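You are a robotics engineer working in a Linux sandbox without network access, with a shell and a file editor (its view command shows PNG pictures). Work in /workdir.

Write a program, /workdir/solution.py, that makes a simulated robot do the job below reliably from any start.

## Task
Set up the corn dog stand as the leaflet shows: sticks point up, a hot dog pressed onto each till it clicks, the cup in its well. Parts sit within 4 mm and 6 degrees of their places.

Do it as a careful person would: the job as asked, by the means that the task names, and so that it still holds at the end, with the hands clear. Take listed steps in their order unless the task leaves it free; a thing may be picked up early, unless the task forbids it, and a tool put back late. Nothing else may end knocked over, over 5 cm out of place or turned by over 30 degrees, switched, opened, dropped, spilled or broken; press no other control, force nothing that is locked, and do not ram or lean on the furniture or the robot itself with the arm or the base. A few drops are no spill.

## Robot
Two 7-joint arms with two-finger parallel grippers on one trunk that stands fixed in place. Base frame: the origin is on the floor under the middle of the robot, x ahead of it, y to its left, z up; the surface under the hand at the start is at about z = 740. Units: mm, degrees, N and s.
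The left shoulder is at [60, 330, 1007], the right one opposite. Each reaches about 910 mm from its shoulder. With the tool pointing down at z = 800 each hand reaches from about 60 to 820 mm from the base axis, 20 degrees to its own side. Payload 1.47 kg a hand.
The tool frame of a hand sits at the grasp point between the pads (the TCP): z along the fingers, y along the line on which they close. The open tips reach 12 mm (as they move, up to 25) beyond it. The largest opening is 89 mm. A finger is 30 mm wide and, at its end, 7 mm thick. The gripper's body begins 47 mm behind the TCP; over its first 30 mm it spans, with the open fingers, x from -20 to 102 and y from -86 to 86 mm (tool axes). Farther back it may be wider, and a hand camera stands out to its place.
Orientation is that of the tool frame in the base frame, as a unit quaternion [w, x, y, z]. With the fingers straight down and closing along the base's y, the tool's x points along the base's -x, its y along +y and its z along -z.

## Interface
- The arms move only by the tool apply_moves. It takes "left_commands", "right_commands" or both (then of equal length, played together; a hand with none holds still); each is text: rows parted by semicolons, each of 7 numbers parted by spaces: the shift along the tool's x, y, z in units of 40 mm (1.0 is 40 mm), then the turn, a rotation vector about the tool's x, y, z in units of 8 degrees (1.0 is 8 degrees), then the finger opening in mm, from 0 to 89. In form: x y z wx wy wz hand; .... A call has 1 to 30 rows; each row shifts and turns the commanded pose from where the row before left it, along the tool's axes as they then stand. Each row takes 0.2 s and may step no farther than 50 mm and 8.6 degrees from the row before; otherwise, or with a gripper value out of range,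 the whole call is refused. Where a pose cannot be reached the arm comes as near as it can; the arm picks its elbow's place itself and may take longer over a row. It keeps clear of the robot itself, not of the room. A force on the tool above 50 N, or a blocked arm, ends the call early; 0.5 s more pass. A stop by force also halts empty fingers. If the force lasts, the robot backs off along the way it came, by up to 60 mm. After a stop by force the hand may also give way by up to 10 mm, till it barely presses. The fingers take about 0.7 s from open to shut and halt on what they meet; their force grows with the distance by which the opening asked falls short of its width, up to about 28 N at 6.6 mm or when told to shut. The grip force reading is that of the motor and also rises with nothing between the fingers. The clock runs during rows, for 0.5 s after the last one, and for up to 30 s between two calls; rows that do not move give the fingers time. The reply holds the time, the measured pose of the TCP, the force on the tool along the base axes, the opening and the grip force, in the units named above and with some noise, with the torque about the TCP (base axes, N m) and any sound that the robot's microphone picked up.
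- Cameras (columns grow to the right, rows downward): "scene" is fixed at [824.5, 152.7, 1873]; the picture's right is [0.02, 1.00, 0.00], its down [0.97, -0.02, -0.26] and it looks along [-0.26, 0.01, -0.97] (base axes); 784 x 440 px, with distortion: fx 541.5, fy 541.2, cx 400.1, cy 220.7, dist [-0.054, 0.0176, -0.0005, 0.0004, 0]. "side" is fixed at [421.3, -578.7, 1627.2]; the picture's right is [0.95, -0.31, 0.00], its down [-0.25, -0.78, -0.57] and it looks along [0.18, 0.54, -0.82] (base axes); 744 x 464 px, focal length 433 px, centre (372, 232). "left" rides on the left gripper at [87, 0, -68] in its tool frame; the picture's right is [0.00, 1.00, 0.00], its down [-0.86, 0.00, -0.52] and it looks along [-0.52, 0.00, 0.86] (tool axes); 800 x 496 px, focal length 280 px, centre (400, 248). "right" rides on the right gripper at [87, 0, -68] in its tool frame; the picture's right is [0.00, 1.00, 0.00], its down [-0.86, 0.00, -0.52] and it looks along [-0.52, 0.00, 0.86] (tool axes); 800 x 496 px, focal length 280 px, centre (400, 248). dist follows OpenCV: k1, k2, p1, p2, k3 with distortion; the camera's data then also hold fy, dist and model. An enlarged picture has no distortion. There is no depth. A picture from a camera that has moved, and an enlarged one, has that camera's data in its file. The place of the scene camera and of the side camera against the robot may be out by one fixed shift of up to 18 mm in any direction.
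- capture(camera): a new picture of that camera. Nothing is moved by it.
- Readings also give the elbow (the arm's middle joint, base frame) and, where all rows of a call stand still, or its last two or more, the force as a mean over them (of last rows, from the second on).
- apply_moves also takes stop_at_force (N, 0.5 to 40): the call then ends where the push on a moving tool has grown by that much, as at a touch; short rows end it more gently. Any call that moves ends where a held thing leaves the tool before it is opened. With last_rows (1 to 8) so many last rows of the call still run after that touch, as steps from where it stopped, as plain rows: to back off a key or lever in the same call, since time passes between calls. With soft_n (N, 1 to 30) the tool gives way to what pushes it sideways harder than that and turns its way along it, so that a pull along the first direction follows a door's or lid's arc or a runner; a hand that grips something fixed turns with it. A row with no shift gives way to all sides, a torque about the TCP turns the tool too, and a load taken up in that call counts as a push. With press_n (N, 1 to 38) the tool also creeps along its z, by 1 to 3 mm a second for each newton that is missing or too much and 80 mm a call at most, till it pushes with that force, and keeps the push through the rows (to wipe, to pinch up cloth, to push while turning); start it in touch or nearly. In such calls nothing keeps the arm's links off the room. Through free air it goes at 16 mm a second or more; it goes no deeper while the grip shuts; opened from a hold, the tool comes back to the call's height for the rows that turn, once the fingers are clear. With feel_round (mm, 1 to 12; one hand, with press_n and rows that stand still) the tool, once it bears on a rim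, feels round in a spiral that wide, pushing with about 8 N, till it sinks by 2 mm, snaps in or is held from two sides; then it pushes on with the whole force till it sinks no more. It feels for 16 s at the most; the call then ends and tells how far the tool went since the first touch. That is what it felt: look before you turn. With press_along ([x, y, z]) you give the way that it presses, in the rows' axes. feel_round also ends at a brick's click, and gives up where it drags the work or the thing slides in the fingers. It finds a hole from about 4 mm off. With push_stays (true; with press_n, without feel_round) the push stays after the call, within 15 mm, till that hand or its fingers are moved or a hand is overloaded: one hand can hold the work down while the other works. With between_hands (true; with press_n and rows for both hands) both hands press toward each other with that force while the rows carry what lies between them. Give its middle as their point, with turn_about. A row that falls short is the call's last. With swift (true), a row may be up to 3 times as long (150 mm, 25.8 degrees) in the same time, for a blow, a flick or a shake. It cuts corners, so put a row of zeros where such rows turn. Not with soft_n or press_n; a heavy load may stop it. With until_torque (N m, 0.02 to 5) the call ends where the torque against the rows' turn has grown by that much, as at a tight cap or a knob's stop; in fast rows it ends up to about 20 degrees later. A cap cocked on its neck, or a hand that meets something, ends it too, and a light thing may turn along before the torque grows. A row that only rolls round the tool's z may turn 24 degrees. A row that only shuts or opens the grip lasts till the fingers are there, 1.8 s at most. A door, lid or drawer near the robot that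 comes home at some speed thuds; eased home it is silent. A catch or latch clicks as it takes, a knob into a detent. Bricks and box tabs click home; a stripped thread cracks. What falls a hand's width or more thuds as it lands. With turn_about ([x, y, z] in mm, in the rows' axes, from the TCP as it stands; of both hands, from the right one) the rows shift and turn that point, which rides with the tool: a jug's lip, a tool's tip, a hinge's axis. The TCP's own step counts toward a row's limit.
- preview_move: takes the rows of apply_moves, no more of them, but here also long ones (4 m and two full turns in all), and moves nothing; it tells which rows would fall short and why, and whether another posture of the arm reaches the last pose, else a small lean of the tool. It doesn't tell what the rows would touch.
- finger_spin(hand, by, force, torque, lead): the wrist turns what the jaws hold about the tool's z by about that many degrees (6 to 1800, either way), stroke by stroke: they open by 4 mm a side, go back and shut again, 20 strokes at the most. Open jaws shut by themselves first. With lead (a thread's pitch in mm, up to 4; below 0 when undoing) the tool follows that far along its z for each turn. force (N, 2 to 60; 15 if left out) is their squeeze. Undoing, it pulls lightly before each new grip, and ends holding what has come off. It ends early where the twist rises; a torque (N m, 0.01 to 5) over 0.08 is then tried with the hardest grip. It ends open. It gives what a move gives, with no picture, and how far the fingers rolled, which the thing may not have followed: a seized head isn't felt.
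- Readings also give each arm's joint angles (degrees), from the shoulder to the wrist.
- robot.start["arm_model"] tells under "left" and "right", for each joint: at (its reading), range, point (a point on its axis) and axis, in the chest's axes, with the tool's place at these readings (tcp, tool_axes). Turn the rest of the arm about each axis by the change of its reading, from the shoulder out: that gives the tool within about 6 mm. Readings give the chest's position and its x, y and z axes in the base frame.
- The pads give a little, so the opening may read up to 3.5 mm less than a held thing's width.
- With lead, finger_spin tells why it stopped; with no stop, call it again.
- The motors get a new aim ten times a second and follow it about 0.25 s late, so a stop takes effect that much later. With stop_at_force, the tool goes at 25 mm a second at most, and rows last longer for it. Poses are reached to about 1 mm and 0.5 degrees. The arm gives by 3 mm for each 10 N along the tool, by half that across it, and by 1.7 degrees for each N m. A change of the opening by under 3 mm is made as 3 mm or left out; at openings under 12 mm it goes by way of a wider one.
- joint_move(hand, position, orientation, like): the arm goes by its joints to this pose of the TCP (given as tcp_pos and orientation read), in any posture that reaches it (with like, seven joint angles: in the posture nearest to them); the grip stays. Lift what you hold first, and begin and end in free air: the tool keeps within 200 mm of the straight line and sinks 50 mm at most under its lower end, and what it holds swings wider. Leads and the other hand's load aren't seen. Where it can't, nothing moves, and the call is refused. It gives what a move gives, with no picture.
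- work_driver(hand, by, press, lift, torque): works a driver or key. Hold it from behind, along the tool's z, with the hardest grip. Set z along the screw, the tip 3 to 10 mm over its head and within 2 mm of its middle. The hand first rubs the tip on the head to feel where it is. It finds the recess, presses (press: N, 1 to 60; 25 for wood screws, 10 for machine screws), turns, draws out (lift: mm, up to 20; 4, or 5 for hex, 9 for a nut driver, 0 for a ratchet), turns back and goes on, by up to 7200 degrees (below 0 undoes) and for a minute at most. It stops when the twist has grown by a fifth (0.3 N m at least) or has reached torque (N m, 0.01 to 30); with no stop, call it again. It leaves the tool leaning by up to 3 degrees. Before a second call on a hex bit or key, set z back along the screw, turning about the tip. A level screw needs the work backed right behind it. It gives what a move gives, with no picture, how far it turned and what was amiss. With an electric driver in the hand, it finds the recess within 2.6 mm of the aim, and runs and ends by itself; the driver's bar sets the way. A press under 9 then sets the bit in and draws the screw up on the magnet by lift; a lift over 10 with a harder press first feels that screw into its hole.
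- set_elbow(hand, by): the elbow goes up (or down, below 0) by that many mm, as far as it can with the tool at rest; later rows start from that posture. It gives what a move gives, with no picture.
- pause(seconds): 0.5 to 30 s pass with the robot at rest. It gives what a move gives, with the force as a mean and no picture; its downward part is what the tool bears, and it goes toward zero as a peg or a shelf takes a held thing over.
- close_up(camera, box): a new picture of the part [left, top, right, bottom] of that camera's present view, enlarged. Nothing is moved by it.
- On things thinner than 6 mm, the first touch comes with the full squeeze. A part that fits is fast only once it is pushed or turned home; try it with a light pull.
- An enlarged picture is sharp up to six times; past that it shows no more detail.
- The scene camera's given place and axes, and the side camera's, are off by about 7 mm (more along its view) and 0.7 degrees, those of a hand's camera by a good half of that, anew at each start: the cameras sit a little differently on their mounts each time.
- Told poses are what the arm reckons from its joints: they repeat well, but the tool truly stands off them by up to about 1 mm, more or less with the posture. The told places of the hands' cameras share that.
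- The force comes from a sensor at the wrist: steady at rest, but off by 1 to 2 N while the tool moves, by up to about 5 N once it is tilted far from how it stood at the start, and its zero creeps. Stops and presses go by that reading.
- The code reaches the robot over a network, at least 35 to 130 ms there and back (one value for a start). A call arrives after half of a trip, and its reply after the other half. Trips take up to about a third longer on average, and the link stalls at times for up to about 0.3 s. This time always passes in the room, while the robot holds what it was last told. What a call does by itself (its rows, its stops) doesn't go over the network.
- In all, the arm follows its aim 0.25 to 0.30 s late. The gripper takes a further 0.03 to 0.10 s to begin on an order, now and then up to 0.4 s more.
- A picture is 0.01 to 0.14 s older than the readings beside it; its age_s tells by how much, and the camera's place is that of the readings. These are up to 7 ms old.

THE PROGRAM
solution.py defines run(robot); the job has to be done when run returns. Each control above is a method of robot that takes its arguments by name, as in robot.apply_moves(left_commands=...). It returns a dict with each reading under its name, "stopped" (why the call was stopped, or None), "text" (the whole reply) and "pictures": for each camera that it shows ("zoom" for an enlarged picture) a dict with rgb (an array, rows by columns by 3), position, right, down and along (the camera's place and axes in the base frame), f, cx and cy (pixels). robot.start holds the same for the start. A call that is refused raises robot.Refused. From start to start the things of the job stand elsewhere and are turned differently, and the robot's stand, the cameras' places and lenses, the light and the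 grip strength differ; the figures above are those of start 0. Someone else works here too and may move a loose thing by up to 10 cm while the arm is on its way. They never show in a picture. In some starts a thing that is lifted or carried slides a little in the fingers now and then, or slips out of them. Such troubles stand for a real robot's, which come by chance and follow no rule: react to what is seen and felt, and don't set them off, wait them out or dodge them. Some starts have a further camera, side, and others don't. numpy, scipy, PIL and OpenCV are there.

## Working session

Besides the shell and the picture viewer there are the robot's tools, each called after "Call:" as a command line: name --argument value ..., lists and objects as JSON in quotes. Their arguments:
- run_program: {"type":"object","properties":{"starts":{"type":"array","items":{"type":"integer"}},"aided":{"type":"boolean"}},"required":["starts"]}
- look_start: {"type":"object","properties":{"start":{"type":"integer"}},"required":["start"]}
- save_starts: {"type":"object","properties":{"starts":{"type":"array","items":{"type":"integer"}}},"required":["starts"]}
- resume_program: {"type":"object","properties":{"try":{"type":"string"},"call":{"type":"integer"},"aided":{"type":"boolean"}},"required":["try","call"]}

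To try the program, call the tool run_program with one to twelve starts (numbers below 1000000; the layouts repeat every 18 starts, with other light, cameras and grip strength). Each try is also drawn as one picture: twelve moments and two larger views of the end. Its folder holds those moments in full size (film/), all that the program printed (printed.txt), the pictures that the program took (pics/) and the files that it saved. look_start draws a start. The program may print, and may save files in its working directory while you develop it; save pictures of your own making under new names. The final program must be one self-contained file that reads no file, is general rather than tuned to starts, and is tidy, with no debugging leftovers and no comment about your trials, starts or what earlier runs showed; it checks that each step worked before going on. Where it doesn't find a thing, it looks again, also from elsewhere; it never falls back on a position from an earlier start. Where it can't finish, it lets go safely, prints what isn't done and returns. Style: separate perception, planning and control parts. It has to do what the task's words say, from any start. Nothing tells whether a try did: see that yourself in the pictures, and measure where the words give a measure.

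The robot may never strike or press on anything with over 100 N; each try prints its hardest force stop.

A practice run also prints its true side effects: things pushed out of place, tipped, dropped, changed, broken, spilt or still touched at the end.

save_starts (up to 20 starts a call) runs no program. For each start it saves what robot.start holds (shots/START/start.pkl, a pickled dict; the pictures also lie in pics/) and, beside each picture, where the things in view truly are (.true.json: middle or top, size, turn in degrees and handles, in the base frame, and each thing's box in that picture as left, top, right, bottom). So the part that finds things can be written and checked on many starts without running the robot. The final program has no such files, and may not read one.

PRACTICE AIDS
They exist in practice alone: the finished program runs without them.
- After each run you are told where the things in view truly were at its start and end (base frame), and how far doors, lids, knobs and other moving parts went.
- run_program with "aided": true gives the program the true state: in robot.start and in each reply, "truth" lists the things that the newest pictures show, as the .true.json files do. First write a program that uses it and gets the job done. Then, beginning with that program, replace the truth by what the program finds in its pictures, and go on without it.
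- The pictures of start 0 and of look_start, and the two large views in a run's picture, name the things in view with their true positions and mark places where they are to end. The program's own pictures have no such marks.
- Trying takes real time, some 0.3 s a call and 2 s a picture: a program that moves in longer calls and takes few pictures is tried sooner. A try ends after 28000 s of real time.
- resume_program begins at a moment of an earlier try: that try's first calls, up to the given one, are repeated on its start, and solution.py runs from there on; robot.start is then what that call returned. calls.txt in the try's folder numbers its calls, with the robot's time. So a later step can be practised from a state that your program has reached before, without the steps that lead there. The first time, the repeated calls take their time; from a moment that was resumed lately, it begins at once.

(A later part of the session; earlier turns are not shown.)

Call:
run_program --starts '[162,163,164,166,168,169,171,173,175,177]' --aided true

```text
start 162: the program ran to its end; ended at 581 s after 319 calls; force stops 0; side effects: none; picture: runs/050_start162/film.png
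truly, at the start (base frame, mm): skewer block middle [615.0, 90.0, 758.0], turned -15.0 degrees; pointed stick middle [577.0, 349.0, 761.0], turned 170.0 degrees; pointed stick middle [619.0, 342.0, 761.0], turned 170.0 degrees; pointed stick middle [661.0, 334.0, 761.0], turned 170.0 degrees; pointed stick middle [703.0, 326.0, 761.0], turned 170.0 degrees; pointed stick middle [746.0, 318.0, 761.0], turned 170.0 degrees; pointed stick middle [788.0, 310.0, 761.0], turned 170.0 degrees; dipping cup middle [485.0, -142.0, 805.0], turned 123.0 degrees; hot dog middle [466.0, -344.0, 760.0], turned -165.0 degrees; hot dog middle [508.0, -334.0, 760.0], turned -165.0 degrees; hot dog middle [550.0, -325.0, 760.0], turned -165.0 degrees; hot dog middle [592.0, -315.0, 760.0], turned -165.0 degrees; hot dog middle [633.0, -306.0, 760.0], turned -165.0 degrees; hot dog middle [675.0, -296.0, 760.0], turned -165.0 degrees; ribbed board middle [571.0, -320.0, 750.0], turned -77.0 degrees
truly, at the end (base frame, mm): skewer block middle [615.0, 90.0, 758.0], turned -15.0 degrees; pointed stick middle [687.0, 70.0, 821.0], turned -16.0 degrees; pointed stick middle [643.0, 82.0, 821.0], turned -45.0 degrees; pointed stick middle [599.0, 94.0, 821.0], turned 145.0 degrees; pointed stick middle [554.0, 107.0, 821.0], turned -86.0 degrees; pointed stick middle [510.0, 119.0, 821.0], turned -37.0 degrees; pointed stick middle [466.0, 131.0, 821.0], turned -103.0 degrees; dipping cup middle [485.0, -142.0, 805.0], turned 123.0 degrees; hot dog middle [466.0, -344.0, 760.0], turned -165.0 degrees; hot dog middle [508.0, -334.0, 760.0], turned -165.0 degrees; hot dog middle [550.0, -325.0, 760.0], turned -165.0 degrees; hot dog middle [592.0, -315.0, 760.0], turned -165.0 degrees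; hot dog middle [633.0, -306.0, 760.0], turned -165.0 degrees; hot dog middle [675.0, -296.0, 760.0], turned -165.0 degrees; muffin middle [475.0, -830.0, 756.0], turned -40.0 degrees; muffin middle [560.0, -820.0, 756.0], turned 10.0 degrees
112 Setback: the stick isn't in the fingers.
220 Setback: the stick isn't in the fingers.
332 Setback: the stick isn't in the fingers.
465 Setback: the stick isn't in the fingers.
578 Not finished: DEV: sticks are in. Not set in: 0 stick(s), 6 hot dog(s), 1 cup(s); not pressed home: 0 hot dog(

start 163: the program ran to its end; ended at 885 s after 462 calls; force stops 0; side effects: none; picture: runs/050_start163/film.png
truly, at the start (base frame, mm): skewer block middle [721.0, 38.0, 758.0], turned -73.0 degrees; pointed stick middle [593.0, 342.0, 761.0], turned 178.0 degrees; pointed stick middle [636.0, 340.0, 761.0], turned 178.0 degrees; pointed stick middle [679.0, 339.0, 761.0], turned 178.0 degrees; pointed stick middle [722.0, 337.0, 761.0], turned 178.0 degrees; pointed stick middle [765.0, 336.0, 761.0], turned 178.0 degrees; pointed stick middle [808.0, 334.0, 761.0], turned 178.0 degrees; dipping cup middle [511.0, -111.0, 805.0], turned -170.0 degrees; hot dog middle [573.0, -246.0, 760.0], turned -176.0 degrees; hot dog middle [616.0, -245.0, 760.0], turned -176.0 degrees; hot dog middle [659.0, -244.0, 760.0], turned -176.0 degrees; hot dog middle [702.0, -243.0, 760.0], turned -176.0 degrees; hot dog middle [745.0, -242.0, 760.0], turned -176.0 degrees; hot dog middle [788.0, -241.0, 760.0], turned -176.0 degrees; muffin middle [525.0, -830.0, 756.0], turned -40.0 degrees; muffin middle [610.0, -820.0, 756.0], turned 10.0 degrees
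truly, at the end (base frame, mm): skewer block middle [721.0, 38.0, 758.0], turned -73.0 degrees; pointed stick middle [743.0, -34.0, 821.0], turned 116.0 degrees; pointed stick middle [729.0, 10.0, 821.0], turned -53.0 degrees; pointed stick middle [716.0, 54.0, 821.0], turned 128.0 degrees; pointed stick middle [702.0, 98.0, 821.0], turned -88.0 degrees; pointed stick middle [690.0, 143.0, 821.0], turned 132.0 degrees; pointed stick middle [676.0, 186.0, 821.0], turned -99.0 degrees; dipping cup middle [511.0, -111.0, 805.0], turned -170.0 degrees; hot dog middle [573.0, -246.0, 760.0], turned -176.0 degrees; hot dog middle [616.0, -245.0, 760.0], turned -176.0 degrees; hot dog middle [659.0, -244.0, 760.0], turned -176.0 degrees; hot dog middle [702.0, -243.0, 760.0], turned -176.0 degrees; hot dog middle [745.0, -242.0, 760.0], turned -176.0 degrees; hot dog middle [788.0, -241.0, 760.0], turned -176.0 degrees; muffin middle [525.0, -830.0, 756.0], turned -40.0 degrees
106 Setback: the stick isn't in the fingers.
155 SHOVE stick left [754.7 -21.8 778.9] [-52.5 -12.6   0. ] [ 50.1 -30.7 -80.9]
308 Setback: the stick isn't in the fingers.
340 SHOVE stick left [749.4  21.5 778.9] [  11.1 -123.5    0. ] [ 45.1 -37.7 -80.9]
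419 SHOVE stick left [749.9  -7.6 778.9] [54.  -1.2  0. ] [ 40.6 -42.5 -80.9]
565 Setback: the stick isn't in the fingers.
600 SHOVE stick left [732.1  60.2 778.9] [53.8  5.   0. ] [ 23.8 -19.7 -95.1]
787 Setback: the stick isn't in the fingers.
883 Not finished: DEV: sticks are in. Not set in: 0 stick(s), 6 hot dog(s), 1 cup(s); not pressed home: 0 hot dog(

start 164: the program ran to its end; ended at 699 s after 380 calls; force stops 0; side effects: none; picture: runs/050_start164/film.png
truly, at the start (base frame, mm): skewer block middle [531.0, -86.0, 758.0], turned 1.0 degrees; pointed stick middle [415.0, 245.0, 761.0], turned 180.0 degrees; pointed stick middle [458.0, 245.0, 761.0], turned 180.0 degrees; pointed stick middle [501.0, 245.0, 761.0], turned 180.0 degrees; pointed stick middle [544.0, 245.0, 761.0], turned 180.0 degrees; pointed stick middle [587.0, 245.0, 761.0], turned 180.0 degrees; pointed stick middle [630.0, 244.0, 761.0], turned 180.0 degrees; dipping cup middle [705.0, -294.0, 805.0], turned -167.0 degrees; hot dog middle [368.0, -350.0, 760.0], turned -179.0 degrees; hot dog middle [411.0, -351.0, 760.0], turned -179.0 degrees; hot dog middle [454.0, -352.0, 760.0], turned -179.0 degrees; hot dog middle [497.0, -353.0, 760.0], turned -179.0 degrees; hot dog middle [540.0, -354.0, 760.0], turned -179.0 degrees; hot dog middle [583.0, -355.0, 760.0], turned -179.0 degrees; stick rest middle [523.0, 245.0, 751.0], turned -90.0 degrees; ribbed board middle [476.0, -353.0, 750.0], turned -91.0 degrees
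truly, at the end (base frame, mm): skewer block middle [531.0, -86.0, 758.0], turned 1.0 degrees; pointed stick middle [606.0, -84.0, 821.0], turned -33.0 degrees; pointed stick middle [559.0, -85.0, 821.0], turned -69.0 degrees; pointed stick middle [513.0, -86.0, 821.0], turned -39.0 degrees; pointed stick middle [470.0, -87.0, 821.0], turned 52.0 degrees; pointed stick middle [422.0, -90.0, 821.0], turned -29.0 degrees; pointed stick middle [376.0, -90.0, 821.0], turned -19.0 degrees; dipping cup middle [705.0, -294.0, 805.0], turned -167.0 degrees; hot dog middle [368.0, -350.0, 760.0], turned -179.0 degrees; hot dog middle [411.0, -351.0, 760.0], turned -179.0 degrees; hot dog middle [454.0, -352.0, 760.0], turned -179.0 degrees; hot dog middle [497.0, -353.0, 760.0], turned -179.0 degrees; hot dog middle [540.0, -354.0, 760.0], turned -179.0 degrees; hot dog middle [583.0, -355.0, 760.0], turned -179.0 degrees; muffin middle [375.0, -880.0, 756.0], turned -40.0 degrees; muffin middle [460.0, -870.0, 756.0], turned 10.0 degrees
112 Setback: the stick isn't in the fingers.
195 Setback: the stick isn't in the fingers.
309 Setback: the stick isn't in the fingers.
461 Setback: the stick isn't in the fingers.
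516 Setback: the left arm was stopped on its way (stopped (left hand): the held thing left the tool; the commanded
618 Setback: the stick isn't in the fingers.
694 Not finished: DEV: sticks are in. Not set in: 0 stick(s), 6 hot dog(s), 1 cup(s); not pressed home: 0 hot dog(

start 166: the program ran to its end; ended at 585 s after 322 calls; force stops 0; side effects: none; picture: runs/050_start166/film.png
truly, at the start (base frame, mm): skewer block middle [652.0, 105.0, 758.0], turned 2.0 degrees; pointed stick middle [581.0, 371.0, 761.0], turned -173.0 degrees; pointed stick middle [624.0, 376.0, 761.0], turned -173.0 degrees; pointed stick middle [667.0, 381.0, 761.0], turned -173.0 degrees; pointed stick middle [710.0, 386.0, 761.0], turned -173.0 degrees; pointed stick middle [752.0, 391.0, 761.0], turned -173.0 degrees; pointed stick middle [795.0, 396.0, 761.0], turned -173.0 degrees; dipping cup middle [767.0, -48.0, 805.0], turned 85.0 degrees; hot dog middle [487.0, -195.0, 760.0], turned -173.0 degrees; hot dog middle [530.0, -192.0, 760.0], turned -173.0 degrees; hot dog middle [573.0, -188.0, 760.0], turned -173.0 degrees; hot dog middle [616.0, -185.0, 760.0], turned -173.0 degrees; hot dog middle [659.0, -181.0, 760.0], turned -173.0 degrees; hot dog middle [702.0, -178.0, 760.0], turned -173.0 degrees; ribbed board middle [594.0, -186.0, 750.0], turned -85.0 degrees
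truly, at the end (base frame, mm): skewer block middle [661.0, 106.0, 758.0], turned 2.0 degrees; pointed stick middle [735.0, 109.0, 821.0], turned 175.0 degrees; pointed stick middle [689.0, 107.0, 821.0], turned 173.0 degrees; pointed stick middle [644.0, 105.0, 821.0], turned -133.0 degrees; pointed stick middle [598.0, 104.0, 821.0], turned -78.0 degrees; pointed stick middle [552.0, 102.0, 821.0], turned -168.0 degrees; pointed stick middle [506.0, 101.0, 821.0], turned -103.0 degrees; dipping cup middle [767.0, -48.0, 805.0], turned 85.0 degrees; hot dog middle [487.0, -195.0, 760.0], turned -173.0 degrees; hot dog middle [530.0, -192.0, 760.0], turned -173.0 degrees; hot dog middle [573.0, -188.0, 760.0], turned -173.0 degrees; hot dog middle [616.0, -185.0, 760.0], turned -173.0 degrees; hot dog middle [659.0, -181.0, 760.0], turned -173.0 degrees; hot dog middle [702.0, -178.0, 760.0], turned -173.0 degrees; muffin middle [525.0, -830.0, 756.0], turned -40.0 degrees
104 Setback: the stick isn't in the fingers.
198 Setback: the stick isn't in the fingers.
322 Setback: the stick isn't in the fingers.
453 Setback: the stick can't be made out in the fingers.
457 Setback: the left arm was stopped on its way (stopped (left hand): the held thing left the tool; the commanded
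582 Not finished: DEV: sticks are in. Not set in: 0 stick(s), 6 hot dog(s), 1 cup(s); not pressed home: 0 hot dog(

start 168: the program ran to its end; ended at 2753 s after 1539 calls; force stops 0; side effects: none; picture: runs/050_start168/film.png
truly, at the start (base frame, mm): skewer block middle [507.0, -48.0, 758.0], turned -83.0 degrees; pointed stick middle [545.0, 266.0, 761.0], turned 171.0 degrees; pointed stick middle [588.0, 259.0, 761.0], turned 171.0 degrees; pointed stick middle [630.0, 252.0, 761.0], turned 171.0 degrees; pointed stick middle [673.0, 245.0, 761.0], turned 171.0 degrees; pointed stick middle [715.0, 239.0, 761.0], turned 171.0 degrees; pointed stick middle [758.0, 232.0, 761.0], turned 171.0 degrees; dipping cup middle [716.0, -59.0, 805.0], turned 109.0 degrees; hot dog middle [449.0, -406.0, 760.0], turned -175.0 degrees; hot dog middle [492.0, -404.0, 760.0], turned -175.0 degrees; hot dog middle [535.0, -403.0, 760.0], turned -175.0 degrees; hot dog middle [578.0, -401.0, 760.0], turned -175.0 degrees; hot dog middle [620.0, -399.0, 760.0], turned -175.0 degrees; hot dog middle [663.0, -397.0, 760.0], turned -175.0 degrees; ribbed board middle [556.0, -402.0, 750.0], turned -88.0 degrees; stick rest middle [652.0, 249.0, 751.0], turned -99.0 degrees
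truly, at the end (base frame, mm): skewer block middle [509.0, -47.0, 758.0], turned -83.0 degrees; pointed stick middle [490.0, 106.0, 821.0], turned -43.0 degrees; pointed stick middle [519.0, -122.0, 821.0], turned -172.0 degrees; pointed stick middle [512.0, -76.0, 821.0], turned -53.0 degrees; pointed stick middle [507.0, -30.0, 821.0], turned -120.0 degrees; pointed stick middle [501.0, 15.0, 821.0], turned 89.0 degrees; pointed stick middle [495.0, 61.0, 821.0], turned -131.0 degrees; dipping cup middle [716.0, -59.0, 805.0], turned 109.0 degrees; hot dog middle [449.0, -406.0, 760.0], turned -175.0 degrees; hot dog middle [492.0, -404.0, 760.0], turned -175.0 degrees; hot dog middle [535.0, -403.0, 760.0], turned -175.0 degrees; hot dog middle [578.0, -401.0, 760.0], turned -175.0 degrees; hot dog middle [620.0, -399.0, 760.0], turned -175.0 degrees; hot dog middle [663.0, -397.0, 760.0], turned -175.0 degrees; ribbed board middle [556.0, -402.0, 750.0], turned -88.0 degrees
106 Setback: the stick isn't in the fingers.
385 Setback: the stick isn't in the fingers.
731 Setback: the stick isn't in the fingers.
907 SHOVE stick right [ 542.1 -161.8  778.9] [29.  -0.7  0. ] [-40.5  42.6 -80.9]
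1094 SHOVE stick left [ 545.7 -162.1  778.9] [29.  -0.6  0. ] [ 17.4  -0.4 -98.5]
1557 Setback: the stick isn't in the fingers.
1737 SHOVE stick left [534.6 -57.5 778.9] [-15.   51.9   0. ] [-28.3 -51.5 -80.9]
1984 SHOVE stick left [511.  -29.6 778.9] [47.1 26.4  0. ] [ 38.6 -68.7 -61.6]
2451 Setback: the stick isn't in the fingers.
2750 Not finished: DEV: sticks are in. Not set in: 0 stick(s), 6 hot dog(s), 1 cup(s); not pressed home: 0 hot dog(

start 169: the program ran to its end; ended at 1920 s after 1058 calls; force stops 0; side effects: none; picture: runs/050_start169/film.png
truly, at the start (base frame, mm): skewer block middle [609.0, 57.0, 758.0], turned -4.0 degrees; pointed stick middle [590.0, 352.0, 761.0], turned 165.0 degrees; pointed stick middle [632.0, 341.0, 761.0], turned 165.0 degrees; pointed stick middle [673.0, 330.0, 761.0], turned 165.0 degrees; pointed stick middle [715.0, 319.0, 761.0], turned 165.0 degrees; pointed stick middle [756.0, 308.0, 761.0], turned 165.0 degrees; pointed stick middle [798.0, 297.0, 761.0], turned 165.0 degrees; dipping cup middle [673.0, -94.0, 805.0], turned -27.0 degrees; hot dog middle [549.0, -392.0, 760.0], turned -162.0 degrees; hot dog middle [590.0, -380.0, 760.0], turned -162.0 degrees; hot dog middle [631.0, -368.0, 760.0], turned -162.0 degrees; hot dog middle [673.0, -356.0, 760.0], turned -162.0 degrees; hot dog middle [714.0, -345.0, 760.0], turned -162.0 degrees; hot dog middle [755.0, -333.0, 760.0], turned -162.0 degrees
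truly, at the end (base frame, mm): skewer block middle [613.0, 58.0, 758.0], turned -4.0 degrees; pointed stick middle [733.0, 245.0, 743.0], turned 67.0 degrees; pointed stick middle [688.0, 54.0, 821.0], turned -84.0 degrees; pointed stick middle [642.0, 57.0, 821.0], turned 108.0 degrees; pointed stick middle [596.0, 59.0, 821.0], turned -133.0 degrees; pointed stick middle [550.0, 63.0, 821.0], turned -74.0 degrees; pointed stick middle [505.0, 65.0, 821.0], turned 167.0 degrees; dipping cup middle [673.0, -94.0, 805.0], turned -27.0 degrees; hot dog middle [549.0, -392.0, 760.0], turned -162.0 degrees; hot dog middle [590.0, -380.0, 760.0], turned -162.0 degrees; hot dog middle [631.0, -368.0, 760.0], turned -162.0 degrees; hot dog middle [673.0, -356.0, 760.0], turned -162.0 degrees; hot dog middle [714.0, -345.0, 760.0], turned -162.0 degrees; hot dog middle [755.0, -333.0, 760.0], turned -162.0 degrees; muffin middle [475.0, -880.0, 756.0], turned -40.0 degrees
110 Setback: the stick isn't in the fingers.
432 Setback: the stick isn't in the fingers.
892 Setback: the stick can't be made out in the fingers.
1087 Setback: the stick isn't where it was.
1371 Setback: the stick isn't in the fingers.
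1920 Not finished: neither hand can take a stick. Not set in: 1 stick(s), 6 hot dog(s), 1 cup(s); not pressed home:

start 171: the program ran to its end; ended at 708 s after 385 calls; force stops 0; side effects: none; picture: runs/050_start171/film.png
truly, at the start (base frame, mm): skewer block middle [620.0, -51.0, 758.0], turned 33.0 degrees; pointed stick middle [510.0, 199.0, 761.0], turned -158.0 degrees; pointed stick middle [550.0, 215.0, 761.0], turned -158.0 degrees; pointed stick middle [590.0, 231.0, 761.0], turned -158.0 degrees; pointed stick middle [630.0, 248.0, 761.0], turned -158.0 degrees; pointed stick middle [670.0, 264.0, 761.0], turned -158.0 degrees; pointed stick middle [709.0, 280.0, 761.0], turned -158.0 degrees; dipping cup middle [795.0, -381.0, 805.0], turned -39.0 degrees; hot dog middle [474.0, -402.0, 760.0], turned -165.0 degrees; hot dog middle [516.0, -392.0, 760.0], turned -165.0 degrees; hot dog middle [558.0, -383.0, 760.0], turned -165.0 degrees; hot dog middle [600.0, -373.0, 760.0], turned -165.0 degrees; hot dog middle [642.0, -364.0, 760.0], turned -165.0 degrees; hot dog middle [684.0, -355.0, 760.0], turned -165.0 degrees; stick rest middle [610.0, 240.0, 751.0], turned -68.0 degrees; ribbed board middle [579.0, -378.0, 750.0], turned -77.0 degrees
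truly, at the end (base frame, mm): skewer block middle [627.0, -37.0, 758.0], turned 33.0 degrees; pointed stick middle [690.0, 3.0, 821.0], turned 39.0 degrees; pointed stick middle [653.0, -20.0, 821.0], turned 146.0 degrees; pointed stick middle [613.0, -46.0, 821.0], turned 152.0 degrees; pointed stick middle [574.0, -72.0, 821.0], turned -36.0 degrees; pointed stick middle [535.0, -96.0, 821.0], turned -138.0 degrees; pointed stick middle [497.0, -121.0, 821.0], turned -52.0 degrees; dipping cup middle [795.0, -381.0, 805.0], turned -39.0 degrees; hot dog middle [474.0, -402.0, 760.0], turned -165.0 degrees; hot dog middle [516.0, -392.0, 760.0], turned -165.0 degrees; hot dog middle [558.0, -383.0, 760.0], turned -165.0 degrees; hot dog middle [600.0, -373.0, 760.0], turned -165.0 degrees; hot dog middle [642.0, -364.0, 760.0], turned -165.0 degrees; hot dog middle [684.0, -355.0, 760.0], turned -165.0 degrees
111 Setback: the stick isn't in the fingers.
244 Setback: the stick isn't in the fingers.
368 Setback: the stick isn't in the fingers.
553 Setback: the stick isn't in the fingers.
702 Not finished: DEV: sticks are in. Not set in: 0 stick(s), 6 hot dog(s), 1 cup(s); not pressed home: 0 hot dog(

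start 173: the program ran to its end; ended at 1212 s after 563 calls; force stops 0; side effects: none; picture: runs/050_start173/film.png
truly, at the start (base frame, mm): skewer block middle [504.0, -53.0, 758.0], turned 71.0 degrees; pointed stick middle [459.0, 279.0, 761.0], turned -174.0 degrees; pointed stick middle [502.0, 284.0, 761.0], turned -174.0 degrees; pointed stick middle [545.0, 288.0, 761.0], turned -174.0 degrees; pointed stick middle [587.0, 293.0, 761.0], turned -174.0 degrees; pointed stick middle [630.0, 298.0, 761.0], turned -174.0 degrees; pointed stick middle [673.0, 303.0, 761.0], turned -174.0 degrees; dipping cup middle [656.0, -39.0, 805.0], turned -93.0 degrees; hot dog middle [570.0, -348.0, 760.0], turned -180.0 degrees; hot dog middle [613.0, -349.0, 760.0], turned -180.0 degrees; hot dog middle [656.0, -351.0, 760.0], turned -180.0 degrees; hot dog middle [699.0, -352.0, 760.0], turned -180.0 degrees; hot dog middle [742.0, -354.0, 760.0], turned -180.0 degrees; hot dog middle [785.0, -355.0, 760.0], turned -180.0 degrees
truly, at the end (base frame, mm): skewer block middle [504.0, -53.0, 758.0], turned 71.0 degrees; pointed stick middle [454.0, -200.0, 821.0], turned 151.0 degrees; pointed stick middle [469.0, -157.0, 821.0], turned 129.0 degrees; pointed stick middle [484.0, -113.0, 821.0], turned 63.0 degrees; pointed stick middle [498.0, -70.0, 821.0], turned -119.0 degrees; pointed stick middle [516.0, -84.0, 779.0], turned 148.0 degrees; pointed stick middle [514.0, -26.0, 821.0], turned -126.0 degrees; dipping cup middle [656.0, -39.0, 805.0], turned -93.0 degrees; hot dog middle [570.0, -348.0, 760.0], turned -180.0 degrees; hot dog middle [613.0, -349.0, 760.0], turned -180.0 degrees; hot dog middle [656.0, -351.0,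 760.0], turned -180.0 degrees; hot dog middle [699.0, -352.0, 760.0], turned -180.0 degrees; hot dog middle [742.0, -354.0, 760.0], turned -180.0 degrees; hot dog middle [785.0, -355.0, 760.0], turned -180.0 degrees; muffin middle [425.0, -880.0, 756.0], turned -40.0 degrees; muffin middle [510.0, -870.0, 756.0], turned 10.0 degrees
108 Setback: the stick isn't in the fingers.
138 SHOVE stick left [ 480.6 -141.3  778.9] [-54.    2.1   0. ] [  -0.    0. -100.]
295 Setback: the stick isn't in the fingers.
418 Setback: the stick isn't in the fingers.
560 Setback: the stick isn't in the fingers.
590 SHOVE stick right [ 494.7 -114.1  778.9] [31.6 83.2  0. ] [-32.3  71.9 -61.6]
689 SHOVE stick right [494.9 -99.6 778.9] [18.  50.9  0. ] [-34.   71.1 -61.6]
758 SHOVE stick left [509.1 -80.6 778.9] [15.7 24.4  0. ] [ 66.2 -42.7 -61.6]
883 SHOVE stick left [509.6 -81.4 778.9] [15.9 24.2  0. ] [ 65.9 -43.3 -61.6]
1096 SHOVE stick right [505.1 -87.8 778.9] [ 45.2 -29.5   0. ] [-66.   43.  -61.6]
1212 Not finished: neither hand can take a stick. Not set in: 1 stick(s), 6 hot dog(s), 1 cup(s); not pressed home:

start 175: the program ran to its end; ended at 1741 s after 1017 calls; force stops 0; side effects: none; picture: runs/050_start175/film.png
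truly, at the start (base frame, mm): skewer block middle [531.0, 1.0, 758.0], turned -105.0 degrees; pointed stick middle [447.0, 317.0, 761.0], turned 179.0 degrees; pointed stick middle [490.0, 317.0, 761.0], turned 179.0 degrees; pointed stick middle [533.0, 316.0, 761.0], turned 179.0 degrees; pointed stick middle [576.0, 316.0, 761.0], turned 179.0 degrees; pointed stick middle [619.0, 315.0, 761.0], turned 179.0 degrees; pointed stick middle [662.0, 315.0, 761.0], turned 179.0 degrees; dipping cup middle [777.0, -210.0, 805.0], turned -133.0 degrees; hot dog middle [382.0, -278.0, 760.0], turned 180.0 degrees; hot dog middle [425.0, -280.0, 760.0], turned 180.0 degrees; hot dog middle [468.0, -282.0, 760.0], turned 180.0 degrees; hot dog middle [511.0, -284.0, 760.0], turned 180.0 degrees; hot dog middle [554.0, -285.0, 760.0], turned 180.0 degrees; hot dog middle [597.0, -287.0, 760.0], turned 180.0 degrees; ribbed board middle [490.0, -283.0, 750.0], turned -93.0 degrees; stick rest middle [555.0, 316.0, 751.0], turned -91.0 degrees
truly, at the end (base frame, mm): skewer block middle [531.0, 1.0, 758.0], turned -105.0 degrees; pointed stick middle [219.0, 36.0, 49.0], turned 62.0 degrees; pointed stick middle [512.0, -71.0, 821.0], turned -106.0 degrees; pointed stick middle [524.0, -26.0, 821.0], turned 145.0 degrees; pointed stick middle [536.0, 18.0, 821.0], turned 105.0 degrees; pointed stick middle [547.0, 63.0, 821.0], turned -116.0 degrees; pointed stick middle [559.0, 107.0, 821.0], turned 145.0 degrees; dipping cup middle [777.0, -210.0, 805.0], turned -133.0 degrees; hot dog middle [382.0, -278.0, 760.0], turned 180.0 degrees; hot dog middle [425.0, -280.0, 760.0], turned 180.0 degrees; hot dog middle [468.0, -282.0, 760.0], turned 180.0 degrees; hot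 dog middle [511.0, -284.0, 760.0], turned 180.0 degrees; hot dog middle [554.0, -285.0, 760.0], turned 180.0 degrees; hot dog middle [597.0, -287.0, 760.0], turned 180.0 degrees; muffin middle [375.0, -830.0, 756.0], turned -40.0 degrees; muffin middle [460.0, -820.0, 756.0], turned 10.0 degrees
118 Setback: the stick isn't in the fingers.
287 Setback: the stick isn't in the fingers.
472 Setback: the left hand has nowhere to look from.
643 Setback: the stick isn't in the fingers.
1012 Setback: the stick isn't in the fingers.
1448 Setback: no loose stick is to be seen.
1564 Setback: no loose stick is to be seen.
1590 Setback: the left hand has nowhere to look from.
1716 Setback: no loose stick is to be seen.
1727 Setback: the left hand has nowhere to look from.
1737 Setback: the left hand has nowhere to look from.
1737 Not finished: a step failed again and again. Not set in: 1 stick(s), 6 hot dog(s), 1 cup(s); not pressed home:

start 177: the program ran to its end; ended at 767 s after 418 calls; force stops 0; side effects: none; picture: runs/050_start177/film.png
truly, at the start (base frame, mm): skewer block middle [616.0, 3.0, 758.0], turned 66.0 degrees; pointed stick middle [550.0, 336.0, 761.0], turned 175.0 degrees; pointed stick middle [593.0, 332.0, 761.0], turned 175.0 degrees; pointed stick middle [635.0, 328.0, 761.0], turned 175.0 degrees; pointed stick middle [678.0, 324.0, 761.0], turned 175.0 degrees; pointed stick middle [721.0, 320.0, 761.0], turned 175.0 degrees; pointed stick middle [764.0, 316.0, 761.0], turned 175.0 degrees; dipping cup middle [805.0, 73.0, 805.0], turned -142.0 degrees; hot dog middle [587.0, -412.0, 760.0], turned -147.0 degrees; hot dog middle [624.0, -390.0, 760.0], turned -147.0 degrees; hot dog middle [661.0, -368.0, 760.0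], turned -147.0 degrees; hot dog middle [698.0, -346.0, 760.0], turned -147.0 degrees; hot dog middle [735.0, -324.0, 760.0], turned -147.0 degrees; hot dog middle [772.0, -303.0, 760.0], turned -147.0 degrees; stick rest middle [657.0, 326.0, 751.0], turned -95.0 degrees
truly, at the end (base frame, mm): skewer block middle [616.0, 3.0, 758.0], turned 66.0 degrees; pointed stick middle [552.0, -138.0, 821.0], turned -151.0 degrees; pointed stick middle [571.0, -96.0, 821.0], turned -4.0 degrees; pointed stick middle [590.0, -54.0, 821.0], turned 106.0 degrees; pointed stick middle [610.0, -12.0, 821.0], turned -93.0 degrees; pointed stick middle [628.0, 30.0, 821.0], turned 146.0 degrees; pointed stick middle [647.0, 71.0, 821.0], turned -100.0 degrees; dipping cup middle [805.0, 73.0, 805.0], turned -142.0 degrees; hot dog middle [587.0, -412.0, 760.0], turned -147.0 degrees; hot dog middle [624.0, -390.0, 760.0], turned -147.0 degrees; hot dog middle [661.0, -368.0, 760.0], turned -147.0 degrees; hot dog middle [698.0, -346.0, 760.0], turned -147.0 degrees; hot dog middle [735.0, -324.0, 760.0], turned -147.0 degrees; hot dog middle [772.0, -303.0, 760.0], turned -147.0 degrees; muffin middle [525.0, -880.0, 756.0], turned -40.0 degrees
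109 Setback: the stick isn't in the fingers.
242 Setback: the stick isn't in the fingers.
311 Setback: the stick isn't where it was.
386 Setback: the stick isn't in the fingers.
467 Setback: the stick isn't in the fingers.
601 Setback: the stick isn't in the fingers.
645 Setback: the stick isn't where it was.
764 Not finished: DEV: sticks are in. Not set in: 0 stick(s), 6 hot dog(s), 1 cup(s); not pressed home: 0 hot dog(
```

```bash
cd /workdir && cat build.sh && ./build.sh && wc solution.py && awk 'length>120' solution.py | wc -l && diff solution.py /tmp/solution_048.py; python3 -m py_compile solution.py; rm -rf __pycache__
```

```text
#!/bin/sh
cd /workdir; cat src/*.py > solution.py; for f in "$@"; do cat $f >> solution.py; done; python -c "import ast;ast.parse(open('solution.py').read())"; wc -l solution.py
2842 solution.py
  2842  16893 147482 solution.py
0
256,259d255
<     def blends_in(self, part):
<         """Is it a stick that lies on the block? Wood on wood, it is faint, and its ends can't be told apart."""
<         return part.kind is STICK and self.on_block(part.middle)
< 
1018,1021c1014,1019
< def fit_stray(views, images, rod, floor, **steps):
<     """The rod that the views show so many steps off this guess, its evidence by colour, and its fit."""
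<     rod, _ = likeliest_rod(views, images, rod, floor, along=np.arange(-25.0, 26.0, 5.0), **steps)
<     rod, evidence = likeliest_rod(views, images, rod, floor, across=np.arange(-3.0, 3.1),
---
> def measure_stray(views, rod, table_z):
>     """The stick or hot dog that lies at any height and slant where the first view shows this guess, or None."""
>     images = [cv2.GaussianBlur(rod_likeness(view, rod.kind, table_z), (0, 0), 0.8) for view in views]
>     rod, _ = likeliest_rod(views, images, rod, table_z - 2.0, across=np.arange(-40.0, 71.0, 2.0),
>                            along=np.arange(-25.0, 26.0, 5.0), tilt=np.radians(np.arange(-50, 51, 2)))
>     rod, evidence = likeliest_rod(views, images, rod, table_z - 2.0, across=np.arange(-3.0, 3.1),
1030,1045d1027
<     return found, evidence, fit
< 
< 
< def measure_stray(views, rod, table_z):
<     """The stick or hot dog that lies at any height and slant where the first view shows this guess, or None.
< 
<     The guess lies level on what is under it; that counts for more than another pose that looks as good.
<     """
<     def worth(found, evidence, fit):
<         is_at_rest = abs(found.middle[2] - rod.middle[2]) < 5.0 and abs(found.axis[2]) < 0.06
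<         return evidence + fit.support(SIDES) + 0.5 * fit.support(ENDS) + 0.2 * is_at_rest
< 
<     images = [cv2.GaussianBlur(rod_likeness(view, rod.kind, table_z), (0, 0), 0.8) for view in views]
<     anyhow = {"across": np.arange(-40.0, 71.0, 2.0), "tilt": np.radians(np.arange(-50, 51, 2))}
<     found, evidence, fit = max((fit_stray(views, images, rod, table_z - 2.0, **steps) for steps in ({}, anyhow)),
<                                key=lambda result: worth(*result))
2588,2589d2569
<                 if target and self.scene.blends_in(part):
<                     continue
2634,2635d2613
<         if self.scene.blends_in(part):      # the fingers will tell whether it is there
<             found = found or part
```

```bash
cd /workdir && ls -dt */ | head -8; for d in $(ls -d tries/04[68]* 2>/dev/null); do echo $d $(stat -c %y $d | cut -c12-19) $(tail -n1 $d/calls.txt 2>/dev/null | cut -c1-60); done | head -40; nproc
```

```text
runs/
dev/
shots/
src/
pics/
start0/
2
```

```bash
cd /workdir && ls runs | tail -30 | tr '\n' ' '; echo; for d in $(ls -d runs/04[678]* runs/049* 2>/dev/null); do echo $d $(stat -c %y $d | cut -c12-19) $(ls $d/pics 2>/dev/null | grep -c png) $(tail -n1 $d/calls.txt 2>/dev/null | cut -c1-60); done | head -40
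```

```text
047_start144 047_start146 047_start148 047_start151 047_start153 047_start156 047_start159 047_start160 048_start1020 048_start1021 048_start1022 048_start1023 048_start1024 048_start1025 048_start1026 048_start1027 048_start1028 048_start1029 048_start1030 048_start1031 050_start162 050_start163 050_start164 050_start166 050_start168 050_start169 050_start171 050_start173 050_start175 050_start177 
runs/046_start1008 04:40:36 202 800 1368.2 s joint_move
runs/046_start1009 04:19:44 89 350 623.1 s joint_move
runs/046_start1010 04:23:47 116 460 757.1 s joint_move
runs/046_start1011 04:21:04 106 419 686.7 s joint_move
runs/046_start1012 04:27:01 123 497 879.4 s joint_move
runs/046_start1013 04:18:37 92 355 598.2 s joint_move
runs/046_start1014 04:20:37 100 393 645.3 s joint_move
runs/046_start1015 04:26:47 123 488 873.0 s joint_move
runs/046_start1016 04:22:37 111 446 752.0 s joint_move
runs/046_start1017 04:20:22 99 392 667.0 s joint_move
runs/046_start1018 04:21:15 106 422 730.9 s joint_move
runs/046_start1019 04:18:26 95 361 585.5 s joint_move
runs/047_start144 05:04:53 76 298 516.9 s joint_move
runs/047_start146 05:09:38 94 370 629.4 s joint_move
runs/047_start148 05:09:39 97 378 640.5 s joint_move
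runs/047_start151 05:15:43 122 481 823.1 s joint_move
runs/047_start153 05:10:56 100 399 666.4 s joint_move
runs/047_start156 05:09:43 91 374 623.8 s joint_move
runs/047_start159 05:26:13 190 738 1278.5 s joint_move
runs/047_start160 05:09:22 96 378 631.9 s joint_move
runs/048_start1020 05:54:17 103 401 662.7 s joint_move
runs/048_start1021 05:55:38 107 418 707.7 s joint_move
runs/048_start1022 05:58:45 134 507 836.5 s joint_move
runs/048_start1023 06:01:38 144 404 837.7 s joint_move
runs/048_start1024 05:56:14 112 430 718.6 s joint_move
runs/048_start1025 05:56:38 119 444 730.3 s joint_move
runs/048_start1026 05:59:53 132 513 882.9 s joint_move
runs/048_start1027 05:55:11 106 412 743.4 s joint_move
runs/048_start1028 05:55:59 109 413 699.8 s joint_move
runs/048_start1029 05:54:48 103 404 666.3 s joint_move
runs/048_start1030 05:54:23 95 374 652.3 s joint_move
runs/048_start1031 05:54:55 104 396 656.9 s joint_move
```

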